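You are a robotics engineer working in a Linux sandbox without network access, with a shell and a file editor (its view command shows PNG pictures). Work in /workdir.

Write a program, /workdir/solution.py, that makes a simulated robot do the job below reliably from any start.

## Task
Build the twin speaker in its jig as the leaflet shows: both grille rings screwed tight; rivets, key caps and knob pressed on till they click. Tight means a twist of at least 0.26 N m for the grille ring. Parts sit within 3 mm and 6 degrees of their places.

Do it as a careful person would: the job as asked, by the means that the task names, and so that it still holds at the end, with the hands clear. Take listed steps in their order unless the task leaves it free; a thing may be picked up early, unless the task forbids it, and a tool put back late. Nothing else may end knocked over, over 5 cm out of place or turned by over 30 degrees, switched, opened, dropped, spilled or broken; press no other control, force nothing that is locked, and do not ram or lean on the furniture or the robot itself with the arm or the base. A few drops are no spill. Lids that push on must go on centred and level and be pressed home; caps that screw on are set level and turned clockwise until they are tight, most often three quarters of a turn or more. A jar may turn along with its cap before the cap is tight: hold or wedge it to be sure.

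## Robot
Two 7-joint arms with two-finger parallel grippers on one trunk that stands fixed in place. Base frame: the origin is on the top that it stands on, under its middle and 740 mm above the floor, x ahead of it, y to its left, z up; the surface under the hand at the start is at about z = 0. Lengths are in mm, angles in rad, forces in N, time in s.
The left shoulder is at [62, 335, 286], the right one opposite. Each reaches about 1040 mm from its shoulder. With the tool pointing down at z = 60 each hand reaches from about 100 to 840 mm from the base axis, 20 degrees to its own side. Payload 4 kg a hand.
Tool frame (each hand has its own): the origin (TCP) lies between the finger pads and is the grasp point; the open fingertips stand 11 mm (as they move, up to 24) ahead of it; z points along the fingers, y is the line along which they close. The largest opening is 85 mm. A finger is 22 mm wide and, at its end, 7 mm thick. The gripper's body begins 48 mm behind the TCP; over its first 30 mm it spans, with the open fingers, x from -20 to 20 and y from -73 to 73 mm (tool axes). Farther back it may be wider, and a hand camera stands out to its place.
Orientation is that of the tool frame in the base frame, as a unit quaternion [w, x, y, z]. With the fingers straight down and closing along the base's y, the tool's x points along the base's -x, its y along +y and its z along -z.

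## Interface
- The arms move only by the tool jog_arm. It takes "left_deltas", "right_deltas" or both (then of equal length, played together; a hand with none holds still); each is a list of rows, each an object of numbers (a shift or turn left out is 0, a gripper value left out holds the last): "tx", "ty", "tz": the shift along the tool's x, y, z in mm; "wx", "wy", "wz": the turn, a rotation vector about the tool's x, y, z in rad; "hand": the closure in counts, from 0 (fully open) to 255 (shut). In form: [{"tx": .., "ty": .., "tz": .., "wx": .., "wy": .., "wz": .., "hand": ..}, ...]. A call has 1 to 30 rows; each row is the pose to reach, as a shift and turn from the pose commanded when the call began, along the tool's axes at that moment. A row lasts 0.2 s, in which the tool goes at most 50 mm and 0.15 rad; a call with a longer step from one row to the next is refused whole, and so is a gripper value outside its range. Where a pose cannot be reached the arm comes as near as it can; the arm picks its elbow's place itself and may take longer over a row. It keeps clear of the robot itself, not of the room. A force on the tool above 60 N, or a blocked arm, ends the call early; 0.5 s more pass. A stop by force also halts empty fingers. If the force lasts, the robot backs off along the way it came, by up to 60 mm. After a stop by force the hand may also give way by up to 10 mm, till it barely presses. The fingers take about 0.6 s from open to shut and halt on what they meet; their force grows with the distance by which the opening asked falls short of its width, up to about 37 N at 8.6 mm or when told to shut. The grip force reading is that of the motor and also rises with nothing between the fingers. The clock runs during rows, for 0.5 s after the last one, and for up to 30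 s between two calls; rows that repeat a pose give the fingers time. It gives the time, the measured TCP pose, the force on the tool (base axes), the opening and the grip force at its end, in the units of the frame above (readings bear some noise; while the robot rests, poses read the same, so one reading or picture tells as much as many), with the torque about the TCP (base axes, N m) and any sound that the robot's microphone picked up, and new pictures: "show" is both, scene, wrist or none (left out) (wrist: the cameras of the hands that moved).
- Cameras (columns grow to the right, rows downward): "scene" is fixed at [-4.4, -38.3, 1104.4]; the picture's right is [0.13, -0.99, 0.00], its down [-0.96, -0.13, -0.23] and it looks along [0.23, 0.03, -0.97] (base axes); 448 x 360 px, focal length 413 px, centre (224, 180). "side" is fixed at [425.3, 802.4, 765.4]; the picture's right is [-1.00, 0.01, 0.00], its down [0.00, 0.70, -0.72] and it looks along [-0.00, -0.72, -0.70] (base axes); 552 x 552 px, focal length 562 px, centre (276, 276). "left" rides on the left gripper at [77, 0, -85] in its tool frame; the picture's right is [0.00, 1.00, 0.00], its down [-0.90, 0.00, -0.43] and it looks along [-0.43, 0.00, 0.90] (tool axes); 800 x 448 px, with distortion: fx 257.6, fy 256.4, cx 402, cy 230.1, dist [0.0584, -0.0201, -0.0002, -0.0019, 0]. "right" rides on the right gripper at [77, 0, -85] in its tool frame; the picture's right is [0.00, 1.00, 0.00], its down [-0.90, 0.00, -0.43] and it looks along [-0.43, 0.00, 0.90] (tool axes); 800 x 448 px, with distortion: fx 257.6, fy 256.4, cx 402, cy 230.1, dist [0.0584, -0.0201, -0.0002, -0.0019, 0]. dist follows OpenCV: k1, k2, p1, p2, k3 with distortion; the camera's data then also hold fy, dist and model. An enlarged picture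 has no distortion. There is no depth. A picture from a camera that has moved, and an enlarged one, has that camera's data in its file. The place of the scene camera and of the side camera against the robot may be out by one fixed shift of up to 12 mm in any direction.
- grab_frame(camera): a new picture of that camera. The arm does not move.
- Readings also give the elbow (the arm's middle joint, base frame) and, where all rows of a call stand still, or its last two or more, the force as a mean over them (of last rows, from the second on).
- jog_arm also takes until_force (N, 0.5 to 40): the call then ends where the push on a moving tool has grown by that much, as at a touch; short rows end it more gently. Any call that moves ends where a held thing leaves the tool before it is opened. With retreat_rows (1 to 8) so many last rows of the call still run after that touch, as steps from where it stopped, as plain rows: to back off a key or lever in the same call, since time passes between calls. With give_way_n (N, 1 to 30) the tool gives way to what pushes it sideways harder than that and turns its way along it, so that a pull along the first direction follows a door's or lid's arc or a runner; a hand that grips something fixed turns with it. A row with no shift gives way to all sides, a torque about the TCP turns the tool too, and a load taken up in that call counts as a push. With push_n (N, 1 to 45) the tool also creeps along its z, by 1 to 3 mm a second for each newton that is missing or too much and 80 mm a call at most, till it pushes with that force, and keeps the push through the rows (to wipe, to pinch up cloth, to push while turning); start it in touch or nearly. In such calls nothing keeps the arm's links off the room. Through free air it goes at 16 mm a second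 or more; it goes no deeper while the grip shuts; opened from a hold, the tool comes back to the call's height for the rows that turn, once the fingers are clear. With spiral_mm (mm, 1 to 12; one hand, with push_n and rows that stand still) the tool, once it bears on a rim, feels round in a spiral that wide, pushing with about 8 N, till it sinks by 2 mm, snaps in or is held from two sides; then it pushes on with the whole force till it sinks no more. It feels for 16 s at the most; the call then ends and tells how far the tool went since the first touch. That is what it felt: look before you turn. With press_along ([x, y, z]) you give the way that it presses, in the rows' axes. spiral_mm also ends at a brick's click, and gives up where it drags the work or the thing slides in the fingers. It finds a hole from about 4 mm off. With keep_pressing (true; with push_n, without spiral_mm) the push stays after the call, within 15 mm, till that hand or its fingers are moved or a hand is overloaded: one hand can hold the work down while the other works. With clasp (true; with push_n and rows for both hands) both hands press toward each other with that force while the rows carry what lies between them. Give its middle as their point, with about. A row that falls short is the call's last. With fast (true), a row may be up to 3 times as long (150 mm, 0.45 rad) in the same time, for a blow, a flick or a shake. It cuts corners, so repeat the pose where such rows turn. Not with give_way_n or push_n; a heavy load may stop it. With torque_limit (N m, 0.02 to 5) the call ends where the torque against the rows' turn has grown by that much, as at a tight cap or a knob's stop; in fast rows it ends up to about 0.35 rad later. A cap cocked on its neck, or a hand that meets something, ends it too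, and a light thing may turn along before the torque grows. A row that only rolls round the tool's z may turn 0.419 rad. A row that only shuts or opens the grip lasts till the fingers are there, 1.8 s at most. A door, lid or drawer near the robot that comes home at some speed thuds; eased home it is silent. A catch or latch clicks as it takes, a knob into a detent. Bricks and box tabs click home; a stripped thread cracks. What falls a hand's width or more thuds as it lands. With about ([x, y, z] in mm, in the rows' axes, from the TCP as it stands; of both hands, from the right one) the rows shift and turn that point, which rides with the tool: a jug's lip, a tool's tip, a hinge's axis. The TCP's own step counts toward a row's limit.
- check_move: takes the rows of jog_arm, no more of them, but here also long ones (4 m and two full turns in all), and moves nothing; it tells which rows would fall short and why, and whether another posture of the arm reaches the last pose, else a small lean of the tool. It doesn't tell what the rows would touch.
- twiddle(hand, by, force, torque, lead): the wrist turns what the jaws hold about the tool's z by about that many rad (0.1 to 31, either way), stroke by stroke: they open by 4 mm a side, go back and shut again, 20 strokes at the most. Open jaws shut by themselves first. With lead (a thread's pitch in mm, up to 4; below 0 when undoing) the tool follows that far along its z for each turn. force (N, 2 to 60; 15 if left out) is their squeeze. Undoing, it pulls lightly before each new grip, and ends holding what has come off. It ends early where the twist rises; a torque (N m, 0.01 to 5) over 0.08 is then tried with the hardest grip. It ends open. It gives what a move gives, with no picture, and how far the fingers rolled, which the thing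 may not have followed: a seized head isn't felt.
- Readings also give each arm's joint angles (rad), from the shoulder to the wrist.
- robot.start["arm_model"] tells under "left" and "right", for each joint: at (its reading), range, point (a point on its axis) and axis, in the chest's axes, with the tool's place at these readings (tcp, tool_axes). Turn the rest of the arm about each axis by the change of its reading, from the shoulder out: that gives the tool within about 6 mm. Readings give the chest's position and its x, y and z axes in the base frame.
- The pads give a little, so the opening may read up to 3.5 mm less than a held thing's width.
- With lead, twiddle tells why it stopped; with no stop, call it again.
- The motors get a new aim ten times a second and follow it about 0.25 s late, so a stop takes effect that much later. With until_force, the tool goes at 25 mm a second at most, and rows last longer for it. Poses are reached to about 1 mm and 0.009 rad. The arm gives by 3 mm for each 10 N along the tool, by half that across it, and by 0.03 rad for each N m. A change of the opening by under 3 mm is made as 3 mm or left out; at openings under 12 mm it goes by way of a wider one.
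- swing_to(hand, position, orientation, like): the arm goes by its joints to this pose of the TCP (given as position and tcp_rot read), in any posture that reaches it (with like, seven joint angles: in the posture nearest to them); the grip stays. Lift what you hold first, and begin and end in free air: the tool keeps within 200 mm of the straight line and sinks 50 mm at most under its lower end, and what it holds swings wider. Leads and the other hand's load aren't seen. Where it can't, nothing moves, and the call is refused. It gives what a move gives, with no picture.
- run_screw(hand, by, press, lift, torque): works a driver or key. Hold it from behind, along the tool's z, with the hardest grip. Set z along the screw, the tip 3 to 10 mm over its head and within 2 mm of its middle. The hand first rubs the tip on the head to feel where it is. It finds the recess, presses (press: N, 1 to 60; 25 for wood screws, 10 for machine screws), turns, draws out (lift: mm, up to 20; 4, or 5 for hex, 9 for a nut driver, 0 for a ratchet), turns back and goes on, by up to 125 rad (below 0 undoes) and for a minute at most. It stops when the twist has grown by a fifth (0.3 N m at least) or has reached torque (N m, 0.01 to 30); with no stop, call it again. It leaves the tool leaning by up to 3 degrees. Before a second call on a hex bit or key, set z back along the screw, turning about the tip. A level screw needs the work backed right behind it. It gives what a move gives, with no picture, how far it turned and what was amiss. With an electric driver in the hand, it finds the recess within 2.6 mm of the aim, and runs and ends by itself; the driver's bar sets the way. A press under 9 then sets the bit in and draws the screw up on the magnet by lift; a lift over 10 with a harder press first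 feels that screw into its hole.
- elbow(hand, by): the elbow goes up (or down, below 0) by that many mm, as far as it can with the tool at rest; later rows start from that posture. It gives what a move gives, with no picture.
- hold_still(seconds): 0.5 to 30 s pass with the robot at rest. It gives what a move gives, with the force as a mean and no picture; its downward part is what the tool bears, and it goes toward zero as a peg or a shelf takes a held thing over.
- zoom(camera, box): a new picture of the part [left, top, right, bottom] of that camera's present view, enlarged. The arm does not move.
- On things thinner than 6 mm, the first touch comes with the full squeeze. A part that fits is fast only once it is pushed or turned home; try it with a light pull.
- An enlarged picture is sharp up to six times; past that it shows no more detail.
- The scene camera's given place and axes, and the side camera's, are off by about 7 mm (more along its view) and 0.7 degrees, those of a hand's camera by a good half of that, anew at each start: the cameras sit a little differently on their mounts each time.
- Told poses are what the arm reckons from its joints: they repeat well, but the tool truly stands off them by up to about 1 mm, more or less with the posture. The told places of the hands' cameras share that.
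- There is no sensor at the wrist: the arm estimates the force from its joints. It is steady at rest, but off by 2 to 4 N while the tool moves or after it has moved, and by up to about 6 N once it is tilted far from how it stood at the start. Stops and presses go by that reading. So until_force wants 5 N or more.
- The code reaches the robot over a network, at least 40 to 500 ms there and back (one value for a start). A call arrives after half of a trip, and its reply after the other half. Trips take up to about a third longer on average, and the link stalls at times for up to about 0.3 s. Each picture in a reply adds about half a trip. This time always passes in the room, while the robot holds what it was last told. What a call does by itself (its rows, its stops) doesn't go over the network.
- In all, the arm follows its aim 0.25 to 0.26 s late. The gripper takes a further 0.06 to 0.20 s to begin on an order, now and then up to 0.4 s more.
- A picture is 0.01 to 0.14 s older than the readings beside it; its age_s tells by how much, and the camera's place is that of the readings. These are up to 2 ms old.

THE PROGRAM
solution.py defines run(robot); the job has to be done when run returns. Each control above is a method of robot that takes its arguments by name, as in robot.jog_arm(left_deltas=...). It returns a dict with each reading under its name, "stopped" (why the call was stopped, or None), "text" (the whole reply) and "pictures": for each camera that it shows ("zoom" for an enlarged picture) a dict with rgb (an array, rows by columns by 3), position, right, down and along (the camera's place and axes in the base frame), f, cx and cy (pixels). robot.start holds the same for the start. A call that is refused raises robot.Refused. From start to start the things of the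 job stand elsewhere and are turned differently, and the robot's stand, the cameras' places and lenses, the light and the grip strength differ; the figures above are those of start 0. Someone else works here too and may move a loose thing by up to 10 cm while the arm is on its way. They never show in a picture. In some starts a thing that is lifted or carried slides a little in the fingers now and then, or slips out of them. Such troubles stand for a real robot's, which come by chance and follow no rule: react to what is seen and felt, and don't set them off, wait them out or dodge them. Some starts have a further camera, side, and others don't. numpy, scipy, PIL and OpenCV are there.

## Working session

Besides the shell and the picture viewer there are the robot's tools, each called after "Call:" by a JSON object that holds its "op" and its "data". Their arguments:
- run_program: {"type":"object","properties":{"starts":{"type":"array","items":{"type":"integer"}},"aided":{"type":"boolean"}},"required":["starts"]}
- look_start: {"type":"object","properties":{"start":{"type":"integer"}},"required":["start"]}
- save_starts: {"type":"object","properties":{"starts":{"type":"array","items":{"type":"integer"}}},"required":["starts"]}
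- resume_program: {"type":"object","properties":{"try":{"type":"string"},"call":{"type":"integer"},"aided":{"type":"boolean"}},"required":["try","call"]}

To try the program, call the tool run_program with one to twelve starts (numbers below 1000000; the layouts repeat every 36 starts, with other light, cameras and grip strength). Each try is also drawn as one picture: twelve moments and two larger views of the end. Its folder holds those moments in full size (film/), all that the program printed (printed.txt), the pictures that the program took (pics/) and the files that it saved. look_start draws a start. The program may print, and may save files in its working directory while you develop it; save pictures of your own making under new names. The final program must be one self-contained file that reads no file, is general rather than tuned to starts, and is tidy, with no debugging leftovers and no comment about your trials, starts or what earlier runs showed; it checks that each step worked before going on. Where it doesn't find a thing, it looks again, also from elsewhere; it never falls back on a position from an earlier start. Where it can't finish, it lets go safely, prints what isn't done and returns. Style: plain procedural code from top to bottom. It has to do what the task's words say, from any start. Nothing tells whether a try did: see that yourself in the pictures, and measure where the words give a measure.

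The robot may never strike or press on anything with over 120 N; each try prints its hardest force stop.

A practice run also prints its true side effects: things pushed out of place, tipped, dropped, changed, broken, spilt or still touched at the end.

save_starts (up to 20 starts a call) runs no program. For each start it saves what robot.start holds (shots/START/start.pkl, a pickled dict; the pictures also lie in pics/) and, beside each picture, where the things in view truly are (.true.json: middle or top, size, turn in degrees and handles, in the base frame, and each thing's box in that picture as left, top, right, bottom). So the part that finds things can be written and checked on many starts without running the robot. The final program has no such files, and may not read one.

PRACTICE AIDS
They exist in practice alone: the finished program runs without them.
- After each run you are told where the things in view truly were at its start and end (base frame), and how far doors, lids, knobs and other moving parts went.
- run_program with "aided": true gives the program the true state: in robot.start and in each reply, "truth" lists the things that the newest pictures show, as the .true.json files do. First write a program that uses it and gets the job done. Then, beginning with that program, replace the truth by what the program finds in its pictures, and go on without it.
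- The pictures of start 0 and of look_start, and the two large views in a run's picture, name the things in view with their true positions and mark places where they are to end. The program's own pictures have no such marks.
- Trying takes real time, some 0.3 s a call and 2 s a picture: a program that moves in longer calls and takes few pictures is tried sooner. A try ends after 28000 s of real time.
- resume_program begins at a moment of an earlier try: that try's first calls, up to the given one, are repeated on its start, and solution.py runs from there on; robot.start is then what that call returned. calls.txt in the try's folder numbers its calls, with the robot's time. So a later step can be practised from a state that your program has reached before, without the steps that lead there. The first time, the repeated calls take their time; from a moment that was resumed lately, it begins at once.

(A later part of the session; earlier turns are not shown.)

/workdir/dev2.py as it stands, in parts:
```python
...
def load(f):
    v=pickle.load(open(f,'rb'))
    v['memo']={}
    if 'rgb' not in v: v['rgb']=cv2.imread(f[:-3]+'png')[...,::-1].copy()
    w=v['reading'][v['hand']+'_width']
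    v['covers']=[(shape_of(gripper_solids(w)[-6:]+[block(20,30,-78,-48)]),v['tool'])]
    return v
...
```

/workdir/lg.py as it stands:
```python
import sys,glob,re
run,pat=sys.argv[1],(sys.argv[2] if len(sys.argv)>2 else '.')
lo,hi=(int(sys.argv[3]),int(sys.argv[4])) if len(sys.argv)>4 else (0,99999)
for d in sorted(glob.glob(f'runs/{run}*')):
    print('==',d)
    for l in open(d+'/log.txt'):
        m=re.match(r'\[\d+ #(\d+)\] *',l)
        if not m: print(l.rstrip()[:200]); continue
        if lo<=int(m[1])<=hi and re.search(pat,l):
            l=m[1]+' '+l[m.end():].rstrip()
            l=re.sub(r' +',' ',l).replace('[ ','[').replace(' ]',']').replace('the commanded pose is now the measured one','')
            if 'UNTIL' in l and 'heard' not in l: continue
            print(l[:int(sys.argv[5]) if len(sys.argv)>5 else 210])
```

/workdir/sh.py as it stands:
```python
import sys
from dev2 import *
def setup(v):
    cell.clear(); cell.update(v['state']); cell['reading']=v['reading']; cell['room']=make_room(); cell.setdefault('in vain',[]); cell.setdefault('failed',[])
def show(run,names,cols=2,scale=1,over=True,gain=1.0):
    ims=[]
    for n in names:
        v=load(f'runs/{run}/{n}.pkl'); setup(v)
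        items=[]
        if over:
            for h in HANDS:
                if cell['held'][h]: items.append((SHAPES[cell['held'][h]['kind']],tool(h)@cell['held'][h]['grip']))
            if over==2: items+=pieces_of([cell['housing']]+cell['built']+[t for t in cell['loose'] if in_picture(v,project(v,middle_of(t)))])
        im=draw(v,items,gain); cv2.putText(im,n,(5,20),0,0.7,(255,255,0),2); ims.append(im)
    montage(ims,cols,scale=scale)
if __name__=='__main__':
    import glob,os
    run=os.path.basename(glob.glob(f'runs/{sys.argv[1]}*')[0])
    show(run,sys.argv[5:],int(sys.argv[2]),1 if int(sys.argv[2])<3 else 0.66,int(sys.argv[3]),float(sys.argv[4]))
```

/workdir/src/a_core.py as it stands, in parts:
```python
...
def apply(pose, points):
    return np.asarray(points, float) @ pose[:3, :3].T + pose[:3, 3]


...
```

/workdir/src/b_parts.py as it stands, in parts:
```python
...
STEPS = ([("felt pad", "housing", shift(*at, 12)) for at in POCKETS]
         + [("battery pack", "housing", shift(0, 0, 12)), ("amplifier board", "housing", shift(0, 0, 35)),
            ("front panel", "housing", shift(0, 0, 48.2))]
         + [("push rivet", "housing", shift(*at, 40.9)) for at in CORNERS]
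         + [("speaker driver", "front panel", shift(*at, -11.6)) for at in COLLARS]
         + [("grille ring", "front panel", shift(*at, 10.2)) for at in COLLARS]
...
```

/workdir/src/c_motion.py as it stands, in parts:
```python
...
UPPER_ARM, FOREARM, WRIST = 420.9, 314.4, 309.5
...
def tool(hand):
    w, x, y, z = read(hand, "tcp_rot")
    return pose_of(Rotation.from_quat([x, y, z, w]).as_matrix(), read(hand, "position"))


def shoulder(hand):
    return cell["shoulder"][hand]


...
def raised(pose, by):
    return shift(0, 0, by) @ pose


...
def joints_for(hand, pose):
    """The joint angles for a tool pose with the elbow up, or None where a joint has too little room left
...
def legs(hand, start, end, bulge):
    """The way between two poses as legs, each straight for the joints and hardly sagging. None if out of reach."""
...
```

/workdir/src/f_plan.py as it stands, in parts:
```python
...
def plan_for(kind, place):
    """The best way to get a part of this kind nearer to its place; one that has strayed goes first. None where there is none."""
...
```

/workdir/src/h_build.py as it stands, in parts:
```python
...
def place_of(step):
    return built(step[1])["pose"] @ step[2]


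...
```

View /workdir/v/a.png

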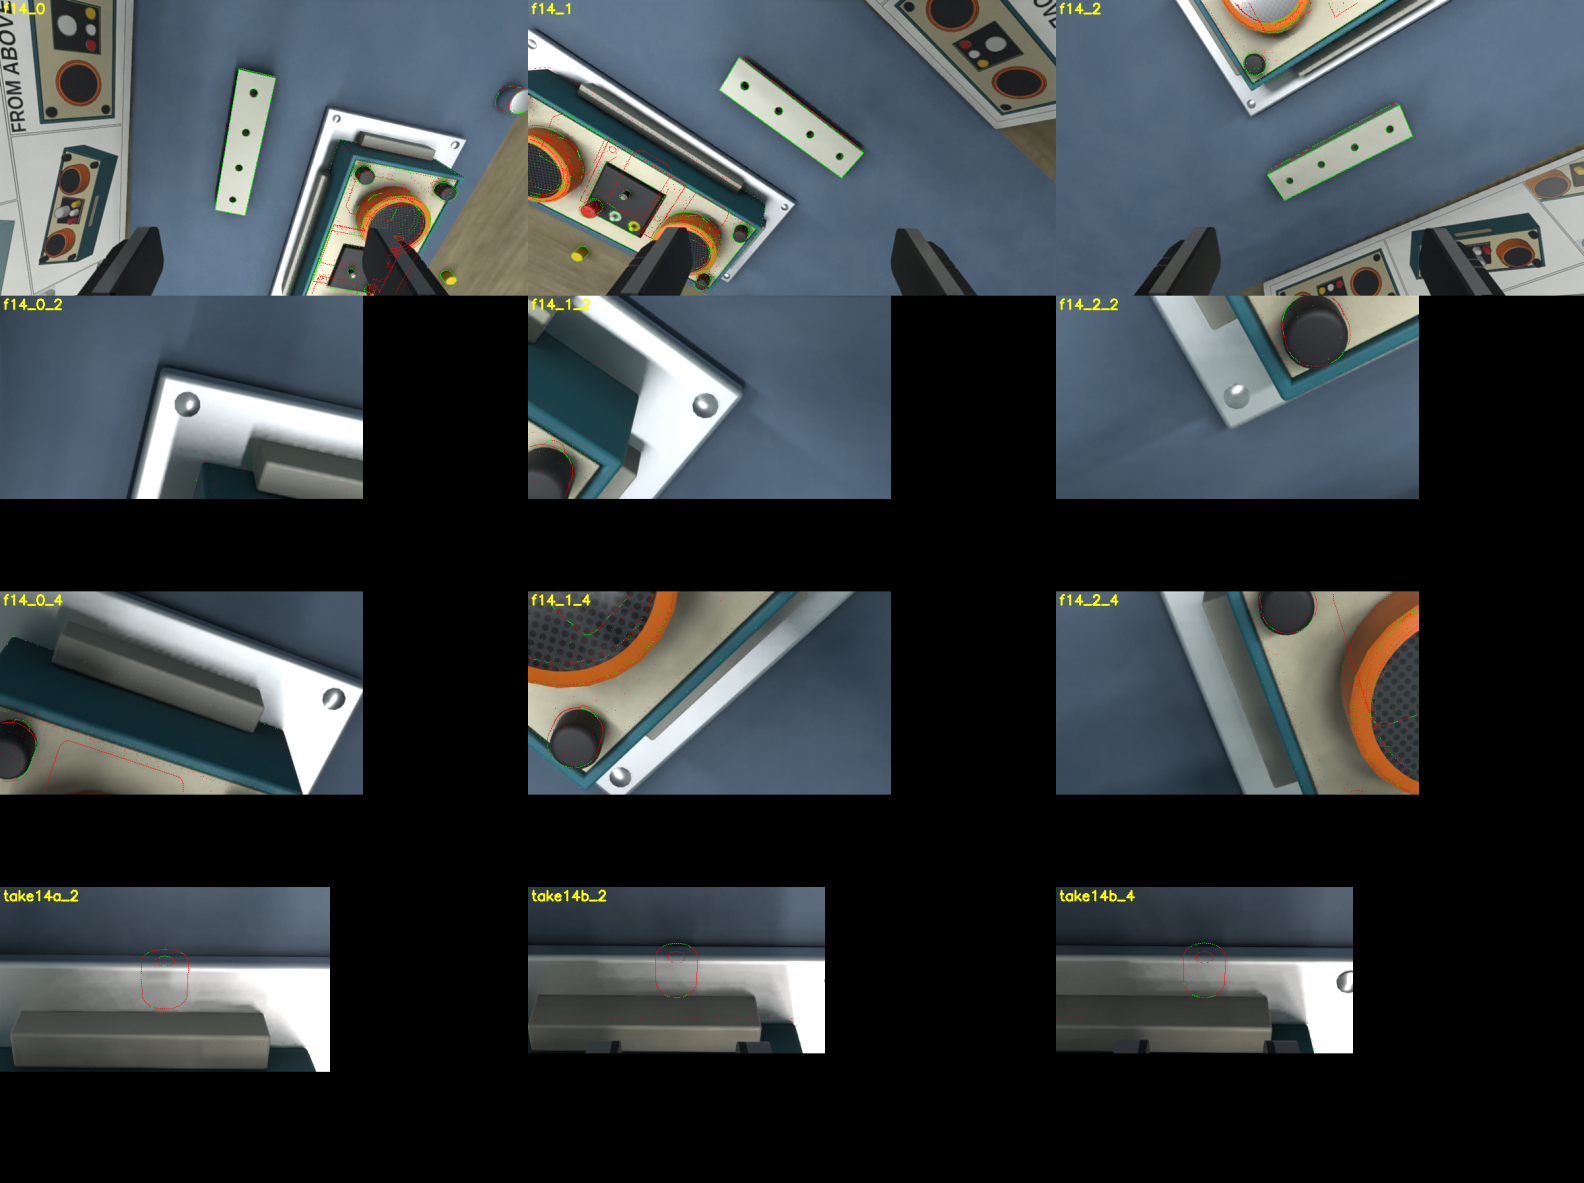

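```bash
cd /workdir; sed -n '536,545p' runs/022_start51/calls.txt | cut -c1-230; python3 lg.py 022 'LOST|find again|no grasp|no way|REFUSED|NONE' 0 9999 110 | awk '!/no grasp/ || c++<2'; cat > t23.py <<'EOF'
from sh import *
for run,n,kind in (('022_start54','take14b','white key cap'),('022_start58','take10b','speaker driver')):
    v=load(f'runs/{run}/{n}.pkl'); setup(v); h=v['hand']
    plan=plan_for(kind,place_of([s for s in STEPS if s[0]==kind][0]))
    P=raised(plan['thing']['pose']@plan['grip'],35); G=raised(plan['spot']@plan['grip'],25)
    print(plan['hand'],P[:3,3],joints_for(h,P),joints_for(h,tool(h)),G[:3,3],joints_for(h,G), apply(P,-WRIST*Z)-shoulder(h))
    for r in (0,20,50,100): print(r,legs(h,raised(P,r),raised(G,r),140) is None, joints_for(h,raised(P,r)))
EOF
python3 t23.py
```

```text
536 1380.0 s zoom
537 1383.7 s jog_arm
538 1383.9 s zoom
539 1386.4 s jog_arm
540 1387.4 s jog_arm
541 1389.4 s jog_arm
542 1390.5 s jog_arm
543 1392.8 s swing_to
544 1394.4 s jog_arm
545 1401.8 s swing_to
== runs/022_start39
358 REFUSED swing_to it found no way there; nothing moved
360 REFUSED swing_to it found no way there; nothing moved
362 REFUSED swing_to it found no way there; nothing moved
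364 REFUSED swing_to it found no way there; nothing moved
594 find again knob [400. 64.54 25.] 130
695 find again knob [400. 63.88 25.] 130
732 find again knob [401.35 65.2 25.] 30
== runs/022_start51
93 find again felt pad [349.64 264.12 25.] 130
175 LOST front panel
175 find again front panel [478.93 317.91 25.] 130
295 find again push rivet [470.97 -146.75 25.] 130
419 REFUSED swing_to it found no way there; nothing moved
544 LOST white key cap
544 find again white key cap [431.57 -55.21 25.] 130
582 no grasp [0.13 -0.29 1.14]
593 no grasp [-0.04 0.08 0.96]
700 find again white key cap [287.18 -94.43 25.] 130
== runs/022_start53
158 find again push rivet [393.2 228.66 25.] 30
195 find again push rivet [390.83 225.41 25.] 130
283 find again push rivet [387.33 202.69 25.] 130
== runs/022_start54
181 find again push rivet [291.23 134.75 25.] 30
213 find again push rivet [450. 64.84 25.] 130
== runs/022_start58
180 find again push rivet [324.03 -75.8 25.] 130
225 find again push rivet [324.1 -75.46 25.] 30
316 find again push rivet [400. 165.13 25.] 130
== runs/022_start65
297 find again push rivet [390.41 -104.79 25.] 130
327 find again push rivet [450. 65.23 25.] 130
384 find again speaker driver [375.11 -395.6 25.] 130
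== runs/022_start76
112 LOST battery pack
112 find again battery pack [120.68 153.85 25.] 130
140 find again battery pack [135.56 154.81 25.] 130
266 find again push rivet [393.43 -37.14 25.] 30
375 REFUSED swing_to it found no way there; nothing moved
411 find again push rivet [231.05 50.3 25.] 130
442 find again push rivet [450. 114.83 25.] 130
682 find again knob [422.01 -224.08 25.] 130
778 find again knob [450. 115.52 25.] 130
== runs/022_start78
176 find again push rivet [224.78 164.66 25.] 30
358 find again speaker driver [224.78 -180.54 25.] 130
left [ 106.31 -165.72   61.92] [ 1.29  0.74  0.    1.68 -0.44  0.77 -1.23] [ 1.3   0.78  0.    1.59 -0.38  0.88 -1.04] [445.22  30.66  51.92] [0.84 0.79 0.   1.62 0.38 0.86 0.99] [ 134.56 -472.05   71.69]
0 False [ 1.29  0.74  0.    1.68 -0.44  0.77 -1.23]
20 False [ 1.29  0.71  0.    1.67 -0.42  0.81 -1.26]
50 False [ 1.29  0.66  0.    1.65 -0.39  0.88 -1.3 ]
100 False [ 1.29  0.59  0.    1.59 -0.36  1.   -1.35]
left [ 212.09 -214.96   83.37] [ 1.25  0.69  0.    1.72 -0.21  0.46  0.5 ] None [431.13 171.63  73.37] [ 0.21  0.65  0.    1.84 -0.34  0.84  2.4 ] [ 151.89 -453.4    93.24]
0 False [ 1.25  0.69  0.    1.72 -0.21  0.46  0.5 ]
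20 False [ 1.25  0.65  0.    1.7  -0.19  0.51  0.48]
50 False [ 1.25  0.6   0.    1.67 -0.17  0.59  0.45]
100 False [ 1.25  0.53  0.    1.61 -0.14  0.72  0.42]
```

```bash
cd /workdir; ls; wc -l src/*.py; cat build.sh; cat dbg.py; cat lg.py
```

```text
ba.py
ba0.pkl
ba1.pkl
ba2.py
ba3.py
ba4.pkl
ba4.py
ba5.py
ba_cam.pkl
ba_tool.pkl
build.sh
cal0.pkl
cal17.pkl
cal18.pkl
cal22.pkl
cal31.pkl
cal34.pkl
cal4.pkl
cal6.pkl
dbg.py
dev.py
dev2.py
lg.py
lib0.py
log.txt
mont.py
ortho.py
pfit.py
pics
runs
sh.py
shots
solution.py
src
src_old1
src_old2
start0
stats.py
t1.py
t10.py
t11.py
t12.py
t13.py
t14.py
t15.py
t16.py
t17.py
t18.py
t19.py
t2.py
t20.py
t21.py
t22.py
t23.py
t3.py
t4.py
t5.py
t6.py
t7.py
t8.py
t9.py
tri.py
v
x0.py
x1.py
x2.py
x3.py
x4.py
x5.py
x6.py
  321 src/a_core.py
   95 src/b_parts.py
  253 src/c_motion.py
  112 src/d_look.py
  206 src/e_find.py
  122 src/e_lost.py
  147 src/f_plan.py
  160 src/g_hand.py
  124 src/h_build.py
  165 src/i_job.py
 1705 total
#!/bin/bash
# build.sh x.py [checkpoint.pkl] : test build
cat src/*.py dbg.py > solution.py
if [ -n "$2" ]; then python3 -c "
import base64,zlib,pickle,sys
b=open('$2','rb').read(); print('BLOB =',repr(base64.b64encode(zlib.compress(b)).decode())); print('resume at call',pickle.loads(b)[0],file=sys.stderr)" >> solution.py; fi
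cat $1 >> solution.py
cd /tmp && python3 -c "exec(open('/workdir/solution.py').read())"


import pickle, time, base64, zlib
LOG = open('log.txt', 'w', buffering=1)
np.set_printoptions(precision=2, suppress=True, linewidth=170, legacy='1.25')
def log(*a): print(f"[{cell['reading']['clock']:.0f} #{CALLS[0]}]", *a, file=LOG)
CALLS = [0]
KEPT = {}
def keep(name, view):
    KEPT[name] = KEPT.get(name, 0) + 1
    name += '' if KEPT[name] == 1 else f'_{KEPT[name]}'
    ok, png = cv2.imencode('.png', view['rgb'][..., ::-1])
    pickle.dump({k: v for k, v in view.items() if k in ('hand','tool','pose','f','fy','cx','cy','dist')} | {'reading': {k: v for k, v in cell['reading'].items() if k not in ('pictures', 'truth')}, 'state': state()}, open(name + '.pkl', 'wb'))
    open(name + '.png', 'wb').write(png.tobytes())
def state():
    return {k: v for k, v in cell.items() if k not in ('robot', 'reading', 'room')}
def checkpoint(name):
    pickle.dump((CALLS[0], state()), open(f'cp_{name}.pkl', 'wb')); log('checkpoint', name)
def brief(h):
    r = cell['reading']
    log(' ', h, r[h+'_position'], 'F', r[h+'_contact_force'], 'T', r[h+'_torque'], 'w', r[h+'_width'], r[h+'_finger_force'])
def extra(r):
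    return [l for l in r['text'].split('\n') if not l.startswith(('clock', 'left_', 'right_', 'chest', 'left joints', 'right joints')) and l.strip()]
class Counted:
    def __init__(self, robot): self.r = robot; self.start = robot.start; self.Refused = robot.Refused
    def __getattr__(self, name):
        def call(**kw):
            CALLS[0] += 1
            try: r = getattr(self.r, name)(**kw)
            except self.Refused as e:
                log('REFUSED', name, e); raise
            if name not in ('zoom', 'grab_frame', 'check_move') and (r['stopped'] or extra(r)): log('   >>', name, [e.replace('the force on the tool changed by as much as was asked; the commanded pose now lies on the row\'s line, as far along as the tool got', 'UNTIL') for e in extra(r)], {k: r[k] for k in r if not k.startswith(('left','right','chest','stopped')) and k not in ('text','pictures','clock','truth')} or '')
            return r
        return call
def restore(robot, blob):
    n, st = pickle.loads(zlib.decompress(base64.b64decode(blob)))
    CALLS[0] = n
    cell.clear(); cell.update(st); cell.update(robot=Counted(robot), reading=robot.start); cell['room'] = make_room()
import sys,glob,re
run,pat=sys.argv[1],(sys.argv[2] if len(sys.argv)>2 else '.')
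lo,hi=(int(sys.argv[3]),int(sys.argv[4])) if len(sys.argv)>4 else (0,99999)
for d in sorted(glob.glob(f'runs/{run}*')):
    print('==',d)
    for l in open(d+'/log.txt'):
        m=re.match(r'\[\d+ #(\d+)\] *',l)
        if not m: print(l.rstrip()[:200]); continue
        if lo<=int(m[1])<=hi and re.search(pat,l):
            l=m[1]+' '+l[m.end():].rstrip()
            l=re.sub(r' +',' ',l).replace('[ ','[').replace(' ]',']').replace('the commanded pose is now the measured one','')
            if 'UNTIL' in l and 'heard' not in l: continue
            print(l[:int(sys.argv[5]) if len(sys.argv)>5 else 210])
```

```bash
cd /workdir; cat src/a_core.py src/b_parts.py
```

```text
from itertools import chain, islice, product

import cv2
import numpy as np
from scipy.optimize import least_squares
from scipy.spatial import ConvexHull
from scipy.spatial.transform import Rotation

# ---------------------------------------------------------------- poses
# A pose is a 4 x 4 matrix; lengths are in mm.

X, Y, Z = np.eye(3)


def pose_of(rotation=None, position=(0, 0, 0)):
    pose = np.eye(4)
    if rotation is not None:
        pose[:3, :3] = rotation
    pose[:3, 3] = position
    return pose


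def shift(x, y, z):
    return pose_of(None, (x, y, z))


def turn(vector):
    return pose_of(Rotation.from_rotvec(vector).as_matrix())


def flat_pose(x, y, z, yaw):
    return shift(x, y, z) @ turn(Z * yaw)


def inverse(pose):
    return pose_of(pose[:3, :3].T, -pose[:3, :3].T @ pose[:3, 3])


def apply(pose, points):
    return np.asarray(points, float) @ pose[:3, :3].T + pose[:3, 3]


def rotvec(pose):
    return Rotation.from_matrix(pose[:3, :3]).as_rotvec()


def yaw_of(pose):
    return np.arctan2(pose[1, 0], pose[0, 0])


def tilt_of(pose):
    return np.arccos(np.clip(pose[2, 2], -1, 1))


def wrap(angle, period=2 * np.pi):
    return (angle + period / 2) % period - period / 2


def unit(vector):
    return vector / np.maximum(np.linalg.norm(vector, axis=-1, keepdims=True), 1e-9)


def nudged(pose, twist):
    """The pose shifted and turned along its own axes."""
    return pose @ shift(*twist[:3]) @ turn(twist[3:])


# ---------------------------------------------------------------- shapes
# A shape is a set of convex solids, with outlines drawn on them.

def circle(radius, z, x=0.0, y=0.0, count=40):
    angles = np.arange(count) * 2 * np.pi / count
    return np.stack([x + radius * np.cos(angles), y + radius * np.sin(angles), np.full(count, float(z))], 1)


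def rectangle(half_x, half_y, z, x=0.0, y=0.0):
    return np.array([[x + half_x * i, y + half_y * j, z] for i, j in ((1, 1), (-1, 1), (-1, -1), (1, -1))], float)


def lathe(profile, x=0.0, y=0.0, count=40):
    return np.vstack([circle(radius, z, x, y, count) for radius, z in profile])


def block(half_x, half_y, bottom, top, x=0.0, y=0.0):
    return np.vstack([rectangle(half_x, half_y, bottom, x, y), rectangle(half_x, half_y, top, x, y)])


def rounded_block(half_x, half_y, bottom, top, radius):
    ball = np.vstack([circle(np.cos(a), np.sin(a), count=12) for a in np.linspace(-1.45, 1.45, 7)]) * radius
    corners = block(half_x - radius, half_y - radius, bottom + radius, top - radius)
    middle = corners.mean(0)
    return np.vstack([c + ball[np.all(ball * (c - middle) > -1e-6, 1)] for c in corners])


def shape_of(solids, loops=(), lines=()):
    """Solids are point sets, loops closed outlines, lines single edges."""
    points, bodies, edges, first = [], [], [], 0
    for cloud in solids:
        planes = np.unique(np.round(ConvexHull(cloud).equations, 4), axis=0)
        bodies.append((first + np.arange(len(cloud)), planes))
        points.append(cloud)
        first += len(cloud)
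    for outline, closed in [(loop, True) for loop in loops] + [(line, False) for line in lines]:
        index = first + np.arange(len(outline))
        pairs = np.stack([index, np.roll(index, -1)], 1)
        edges.append(pairs if closed else pairs[:-1])
        points.append(np.asarray(outline, float))
        first += len(outline)
    return {"points": np.vstack(points), "bodies": bodies, "edges": edges}


def joined(pieces):
    """One shape made of (shape, pose) pairs."""
    whole, first = {"points": np.vstack([apply(pose, shape["points"]) for shape, pose in pieces]), "bodies": [], "edges": []}, 0
    for shape, pose in pieces:
        whole["bodies"] += [(index + first, planes @ inverse(pose)) for index, planes in shape["bodies"]]
        whole["edges"] += [pairs + first for pairs in shape["edges"]]
        first += len(shape["points"])
    return whole


# ---------------------------------------------------------------- pictures

def project(view, points):
    local = apply(inverse(view["pose"]), points)
    depth = np.maximum(local[..., 2], 1.0)
    x, y = local[..., 0] / depth, local[..., 1] / depth
    if view["dist"] is not None:
        k1, k2, p1, p2, _ = view["dist"]
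        r2 = np.minimum(x * x + y * y, 4.0)
        gain = 1 + k1 * r2 + k2 * r2 * r2
        x, y = x * gain + 2 * p1 * x * y + p2 * (r2 + 2 * x * x), y * gain + p1 * (r2 + 2 * y * y) + 2 * p2 * x * y
    return np.stack([view["cx"] + view["f"] * x, view["cy"] + view["fy"] * y], -1)


def sample(image, pixels):
    grid = np.asarray(pixels, np.float32)
    flat = grid.reshape(-1, 2)
    padded = np.vstack([flat, np.zeros((-len(flat) % 256, 2), np.float32)]).reshape(-1, 256, 2)
    values = cv2.remap(image, padded, None, cv2.INTER_LINEAR, borderMode=cv2.BORDER_REPLICATE)
    return values.reshape((-1,) + image.shape[2:])[:len(flat)].reshape(grid.shape[:-1] + image.shape[2:])


def in_picture(view, pixels, margin=3):
    height, width = view["rgb"].shape[:2]
    return np.all((pixels > margin) & (pixels < [width - 1 - margin, height - 1 - margin]), -1)


def gradients(view):
    """Colour gradients in units of the picture's grain."""
    memo = view["memo"]
    if "gradients" not in memo:
        image = cv2.GaussianBlur(np.sqrt(view["rgb"].astype(np.float32) + 8), (0, 0), 1.2)
        across, down = cv2.Sobel(image, cv2.CV_32F, 1, 0), cv2.Sobel(image, cv2.CV_32F, 0, 1)
        grain = max(np.percentile(np.sqrt((across ** 2 + down ** 2).sum(2)), 40), 0.06)
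        memo["gradients"] = across / grain, down / grain
    return memo["gradients"]


def edge_strength(across, down, normals):
    """How clearly, from 0 to 1, an edge with these normals shows."""
    nx, ny = normals[..., :1], normals[..., 1:]
    square = ((across * nx + down * ny) ** 2).sum(-1) - 2 * ((across * ny - down * nx) ** 2).sum(-1)
    return np.sqrt(np.maximum(square, 0))


def hidden(shape, points, eye, slack=0.25):
    """Which points (in the shape's frame) lie behind one of its solids, seen from the eye."""
    covered = np.zeros(len(points), bool)
    rays = eye - points
    squares = (rays ** 2).sum(1)
    for index, planes in shape["bodies"]:
        cloud = shape["points"][index]
        middle = (cloud.min(0) + cloud.max(0)) / 2
        reach = np.linalg.norm(cloud - middle, axis=1).max() + max(-slack, 0)
        along = np.clip(((middle - points) * rays).sum(1) / squares, 0, 1)
        near = np.flatnonzero(~covered & (np.linalg.norm(points + along[:, None] * rays - middle, axis=1) < reach))
        if len(near):
            outside = points[near] @ planes[:, :3].T + planes[:, 3] + slack
            rate = rays[near] @ planes[:, :3].T
            rate[np.abs(rate) < 1e-9] = 1e-9
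            crossing = -outside / rate
            enter = np.where(rate < 0, crossing, 0).max(1)
            leave = np.where(rate > 0, crossing, 1).min(1)
            covered[near] = np.maximum(enter, 0) < leave
    return covered


def uncovered(view, points, covers, slack=-1.0):
    """Which points (base frame) show in the picture, past the given (shape, pose) pairs."""
    seen = in_picture(view, project(view, points)) & (apply(inverse(view["pose"]), points)[:, 2] > 20)
    for shape, pose in covers:
        back = inverse(pose)
        seen[seen] = ~hidden(shape, apply(back, points[seen]), apply(back, view["pose"][:3, 3]), slack)
    return seen


def edge_points(shape, pose, view, count=500):
    """Evenly spread points on the edges of a shape that show, with their normals in the picture."""
    pixels = project(view, apply(pose, shape["points"]))
    edges = list(shape["edges"])
    for index, _ in shape["bodies"]:
        rim = index[cv2.convexHull(pixels[index].astype(np.float32), returnPoints=False)[:, 0]]
        edges.append(np.stack([rim, np.roll(rim, -1)], 1))
    edges = np.vstack(edges)
    steps = pixels[edges[:, 1]] - pixels[edges[:, 0]]
    lengths = np.linalg.norm(steps, axis=1) + 1e-9
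    ends = np.cumsum(lengths)
    marks = np.arange(0.5, ends[-1], max(ends[-1] / count, 1.5))
    which = np.searchsorted(ends, marks)
    share = (1 - (ends[which] - marks) / lengths[which])[:, None]
    points = shape["points"][edges[which, 0]] * (1 - share) + shape["points"][edges[which, 1]] * share
    normals = steps[which, ::-1] * [1, -1] / lengths[which, None]
    keep = uncovered(view, apply(pose, points), view["covers"])
    keep[keep] = ~hidden(shape, points[keep], apply(inverse(pose), view["pose"][:3, 3]))
    return points[keep], normals[keep], (edges[which][keep], share[keep])


def nearest_edges(view, pixels, normals, reach):
    """For each point the offset along its normal to the likeliest edge, and that edge's clearness."""
    offsets = np.arange(-np.ceil(reach) - 1, np.ceil(reach) + 1.1, 0.5)
    grid = pixels[:, None] + offsets[None, :, None] * normals[:, None]
    strength = edge_strength(*(sample(g, grid) for g in gradients(view)), normals[:, None])
    left, middle, right = strength[:, :-2], strength[:, 1:-1], strength[:, 2:]
    clear = np.clip((middle - 1.5) / (middle + 3), 0, 1) * ((middle >= left) & (middle > right))
    best = np.argmax(clear * np.exp(-(offsets[1:-1] / reach) ** 2), 1)
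    rows = np.arange(len(best))
    a, b, c = left[rows, best], middle[rows, best], right[rows, best]
    return offsets[1:-1][best] + 0.25 * np.clip((a - c) / np.minimum(a - 2 * b + c, -1e-6), -1, 1), clear[rows, best]


def refine(shape, pose, views, freedom, reaches=(6, 4, 3, 2, 2), count=600):
    """Fit a shape's edges to the pictures. freedom holds the likely error along and about each of its
    axes, 0 for a fixed one. Returns the pose and the share of its edges that were found."""
    free = np.flatnonzero(freedom)
    scale = np.asarray(freedom, float)[free]
    twist = np.zeros(6)
    found = 0.0
    for reach in reaches:
        current = nudged(pose, twist)
        rows, gaps, weights = [], [], []
        for view in views:
            points, normals, _ = edge_points(shape, current, view, count)
            if len(points) < 8:
                continue
            pixels = project(view, apply(current, points))
            gap, clear = nearest_edges(view, pixels, normals, reach)
            moved = [project(view, apply(nudged(pose, twist + 1e-3 * np.eye(6)[k]), points)) for k in free]
            rows.append(np.stack([((m - pixels) * normals).sum(1) * 1e3 for m in moved], 1) * scale)
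            gaps.append(gap)
            weights.append(clear)
        if not rows:
            return pose, 0.0
        rows, gaps, clear = np.vstack(rows), np.concatenate(gaps), np.concatenate(weights)
        step = np.zeros(len(free))
        for _ in range(4):
            weight = 0.1 * clear / (1 + ((gaps - rows @ step) / (0.4 * reach)) ** 2) ** 2
            step = np.linalg.solve(rows.T @ (rows * weight[:, None]) + np.eye(len(free)),
                                   rows.T @ (gaps * weight) - twist[free] / scale)
        twist[free] += step * scale
        found = np.mean((np.abs(gaps - rows @ step) < 2.0) & (clear > 0.15))
    return nudged(pose, twist), found


def edge_maps(view, blur):
    """Pictures of thin edges, one for each of 12 directions, widened by blur pixels."""
    memo = view["memo"]
    if "ridges" not in memo:
        across, down = gradients(view)
        xx, yy, xy = (across ** 2).sum(2), (down ** 2).sum(2), (across * down).sum(2)
        angle = 0.5 * np.arctan2(2 * xy, xx - yy)
        size = np.sqrt(np.sqrt((xx - yy) ** 2 + 4 * xy ** 2))
        grid = np.stack(np.meshgrid(np.arange(size.shape[1]), np.arange(size.shape[0])), -1).astype(np.float32)
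        normal = np.stack([np.cos(angle), np.sin(angle)], -1)
        ahead, behind = (cv2.remap(size, grid + side * normal, None, cv2.INTER_LINEAR) for side in (1, -1))
        memo["ridges"] = np.clip((size - 2) / (size + 3), 0, 1) * ((size >= ahead) & (size >= behind)) * view.get("novelty", 1), angle
    blur = int(max(1, round(blur)))
    if memo.get("blur") != blur:
        ridges, angle = memo["ridges"]
        kernel = cv2.getStructuringElement(cv2.MORPH_ELLIPSE, (2 * blur + 1, 2 * blur + 1))
        memo["blur"], memo["maps"] = blur, np.stack([
            cv2.GaussianBlur(cv2.dilate(ridges * (np.abs(wrap(angle - k * np.pi / 12, np.pi)) < 0.27), kernel), (0, 0), 0.6 * blur)
            for k in range(12)])
    return memo["maps"]


def edge_scores(maps, pixels, normals):
    """For each row of pixels, how well edges with these normals show there."""
    _, height, width = maps.shape
    spots = (pixels + 0.5).astype(np.int32)
    directions = np.rint(np.arctan2(normals[:, 1], normals[:, 0]) * 12 / np.pi).astype(np.int32) % 12
    index = (directions * height + np.clip(spots[..., 1], 0, height - 1)) * width + np.clip(spots[..., 0], 0, width - 1)
    return maps.ravel()[index].sum(1) / (len(normals) + 4)


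def scale_at(view, point):
    """Pixels to the mm at this point."""
    return view["f"] / max(apply(inverse(view["pose"]), point)[2], 20)


def ranked(shape, poses, views, span, step, axes=(X, Y)):
    """Slide each pose along the axes, by up to span, to where the shape's edges fit best.
    Gives (score, pose) pairs, the best first."""
    line = np.arange(-span, span + step / 2, step)
    grid = np.stack(np.meshgrid(*[line] * len(axes)), -1).reshape(-1, len(axes))
    maps = [edge_maps(view, 0.6 * step * scale_at(view, apply(poses[0], shape["points"].mean(0)))) for view in views]
    results = []
    for pose in poses:
        scores = -1e-9 * (grid ** 2).sum(1)
        for view, edges in zip(views, maps):
            points, normals, _ = edge_points(shape, pose, view, 350)
            points = apply(pose, points)
            pixels = project(view, points)
            slopes = np.stack([project(view, points + axis) - pixels for axis in axes])
            scores += edge_scores(edges, pixels + np.tensordot(grid, slopes, 1), normals) / len(views)
        results.append((scores.max(), shift(*(grid[scores.argmax()] @ np.array(axes))) @ pose))
    return sorted(results, key=lambda result: -result[0])


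def search(shape, poses, view, span, step):
    return ranked(shape, poses, [view], span, step)[0][1]


# ---------------------------------------------------------------- the kit
# Each part's frame lies under its middle, with x away from the robot once it is built in.

CORNERS = [(36, 101.1), (-36, 101.1), (-36, -101.1), (36, -101.1)]
POSTS = [(30, 31), (30, -31), (-30, 31), (-30, -31), (-12, -31)]
PINS = [(30, 31), (-12, -31)]
POCKETS = [(0, 68), (0, -68)]
COLLARS = [(0, 66.15), (0, -66.15)]
STEMS = {"red key cap": (-16, 18), "white key cap": (-16, 0), "yellow key cap": (-16, -18)}
SHAFT = (12, 0)
PUSH_FITS = ("push rivet", *STEMS, "knob")
THREAD_PITCH, THREAD_DEPTH, TIGHTENING_TORQUE = 3.0, 4.5, 0.45
WALLS = [(1.8, 114.7, s * 47.9, 0) for s in (1, -1)] + [(49.7, 1.8, 0, s * 112.9) for s in (1, -1)]
RIBS = ([(11.9, 1.1, 0, s * y) for s in (1, -1) for y in (90.5, 45.3, 21.7)]
        + [(1.1, 11.9, s * x, y) for s in (1, -1) for x, y in ((36.5, 0), (25.3, 68), (25.3, -68))])

SHAPES = {
    "housing": shape_of(
        [block(48, 113, 7, 11.9)] + [block(a, b, 6, 53.3, x, y) for a, b, x, y in WALLS]
        + [block(a, b, 12, 15, x, y) for a, b, x, y in RIBS]
        + [lathe([(8.6, 12), (8.6, 47.9)], *at, 32) for at in CORNERS]
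        + [lathe([(3.9, 12), (3.9, 35)], *at, 24) for at in POSTS]
        + [lathe([(2.05, 35), (2.05, 40.7), (1.05, 42.2)], *at, 16) for at in PINS],
        [circle(radius, 47.9, *at) for at in CORNERS for radius in (8.6, 3.3)]
        + [circle(3.9, 35, *at, 24) for at in POSTS] + [rectangle(46.1, 111.1, 12)]),
    "felt pad": shape_of([rounded_block(23, 20, 0, 15.9, 3)]),
    "battery pack": shape_of([rounded_block(34, 19, 0, 19.1, 7)]),
    "amplifier board": shape_of(
        [block(37, 37, 0, 1.6), rounded_block(26.9, 26, -0.4, 20.9, 2),
         lathe([(3.05, 20.9), (3.05, 27.4), (1.75, 28.9)], *SHAFT, 16)]
        + [lathe([(2.15, 20.9), (2.15, 25.8), (1.15, 27)], *at, 16) for at in STEMS.values()],
        [rectangle(37, 37, 1.6), circle(1.75, 28.9, *SHAFT, 16)] + [circle(2.8, 1.6, *at, 20) for at in PINS]
        + [circle(5.1, 21, *at, 24) for at in STEMS.values()]),
    "front panel": shape_of(
        [block(45.35, 110.5, 0, 4.6)] + [lathe([(24.4, 4.6), (24.4, 12.75)], *at) for at in COLLARS],
        [rectangle(45.35, 110.5, 4.6), rectangle(28.6, 27.6, 4.6)] + [circle(4, 4.6, *at, 24) for at in CORNERS]
        + [circle(radius, 12.75, *at) for at in COLLARS for radius in (24.4, 21.4)]),
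    "push rivet": shape_of([lathe([(1.8, 0), (3, 1.3), (3, 12)]), lathe([(7, 12), (7, 21.2), (6.5, 22.5), (5.2, 23)])],
                           [circle(7, 12)]),
    "speaker driver": shape_of([lathe([(14.9, 0), (14.9, 12.6)]), lathe([(14.7, 12.6), (20.5, 24.3)]),
                                lathe([(23.85, 24.3), (23.85, 33.3)])], [circle(23.85, 33.3), circle(14.9, 0)]),
    "grille ring": shape_of([lathe([(28.95, 0), (28.95, 18.2), (26, 19.9)])],
                            [circle(28.95, 18.2), circle(23.9, 19.9), circle(25.3, 0)]),
    "knob": shape_of([lathe([(10.8, 0), (10.8, 15.9), (9.65, 17.2)])], [circle(10.8, 15.9), circle(9.65, 17.2), circle(3.55, 0)]),
    "rack": shape_of([block(16, 70, 0, 15.5)],
                     [rectangle(16, 70, 15.5)] + [circle(3.6, 15.5, 0, y, 20) for y in (-54, -18, 18, 54)]),
    "jig": shape_of([block(70, 140, 0, 7)] + [block(4, 75, 7, 22, s * 53.5) for s in (1, -1)]
                    + [block(35, 4, 7, 22, 0, s * 118.5) for s in (1, -1)]),
    "leaflet": shape_of([np.vstack([block(3, 211, 0, 2, 3), block(2, 211, 262, 265, 152)]), block(99, 207, 0, 2, 99),
                         np.vstack([block(90, 150, 0, 2, 100), block(2, 150, 190, 200, 120)])]),
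    **dict.fromkeys(STEMS, shape_of([lathe([(6.55, 0), (6.55, 10.75), (6.2, 11.65), (5.3, 12)])], [circle(2.65, 0)])),
}

# For each kind, in the order of looking for it: its colour, the half sizes and the height of the patch
# that it shows from above, and the turn after which it looks the same (0 for a round one).
LOOKS = {
    "housing": ("teal", 50, 115, 50, np.pi), "front panel": ("light", 45, 110, 4, np.pi), "rack": ("light", 16, 70, 14, np.pi),
    "amplifier board": ("green", 37, 37, 2, 2 * np.pi), "grille ring": ("orange", 29, 29, 16, 0),
    "battery pack": ("blue", 34, 19, 12, np.pi), "speaker driver": ("dark", 24, 24, 28, 0),
    "felt pad": ("light", 23, 20, 12, np.pi), "red key cap": ("red", 6.7, 6.7, 8, 0), "yellow key cap": ("yellow", 6.7, 6.7, 8, 0),
    "knob": ("grey", 11, 11, 16, 0), "white key cap": ("light", 6.7, 6.7, 11, 0), "push rivet": ("dark", 7, 7, 7, 0),
}

# The share of a part's outline that its colour fills, where it isn't most of it.
COLOUR_SHARES = {"amplifier board": 0.2, "grille ring": 0.25, "front panel": 0.6, "knob": 0.45, "white key cap": 0.55, "felt pad": 0.7}

# Ways to take each part: where (x, y), the turns of the tool, the width there, and the height of the
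# fingertips for building it in and for only moving it.
ALONG, ACROSS = (0, np.pi), (np.pi / 2, -np.pi / 2)
GRIPS = {
    "felt pad": [((0, 0), ACROSS, 46, 5.5, 2), ((0, 0), ALONG, 40, 5.5, 2)],
    "battery pack": [((7, 0), ALONG, 38, 5, 2), ((0, 0), ACROSS, 68, 5, 2)],
    "amplifier board": [((2, 0), ALONG, 52, 9.5, 7), ((0, 0), ACROSS, 53.8, 9.5, 7)],
    "front panel": [(COLLARS[0], ALONG, 48.8, 5.6, 5.6)],
    "push rivet": [((0, 0), (0,), 14, 15, 15)], "speaker driver": [((0, 0), (0,), 48, 25.8, 18)],
    "grille ring": [((0, 0), (0,), 58, 9, 3)], "knob": [((0, 0), (0,), 21.9, 4, 2)],
    **dict.fromkeys(STEMS, [((0, 0), (0,), 13.3, 2.5, 1.5)]),
}

# Parts that can be turned over from hand to hand: the width that the first hand takes, how far up from
# the part's underside its fingers reach, and how far down to it those of the second hand do.
TURNING = {"push rivet": (6, 10.3, 15), "speaker driver": (29.8, 12, 25.8), "grille ring": (58, 8, 11),
           "knob": (21.9, 7, 9.5), **dict.fromkeys(STEMS, (13.3, 4.7, 7))}

# The leaflet's steps: the part, what it goes on, and its place there.
STEPS = ([("felt pad", "housing", shift(*at, 12)) for at in POCKETS]
         + [("battery pack", "housing", shift(0, 0, 12)), ("amplifier board", "housing", shift(0, 0, 35)),
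            ("front panel", "housing", shift(0, 0, 48.2))]
         + [("push rivet", "housing", shift(*at, 40.9)) for at in CORNERS]
         + [("speaker driver", "front panel", shift(*at, -11.6)) for at in COLLARS]
         + [("grille ring", "front panel", shift(*at, 10.2)) for at in COLLARS]
         + [(cap, "amplifier board", shift(*at, 21)) for cap, at in STEMS.items()]
         + [("knob", "amplifier board", shift(*SHAFT, 21))])
```

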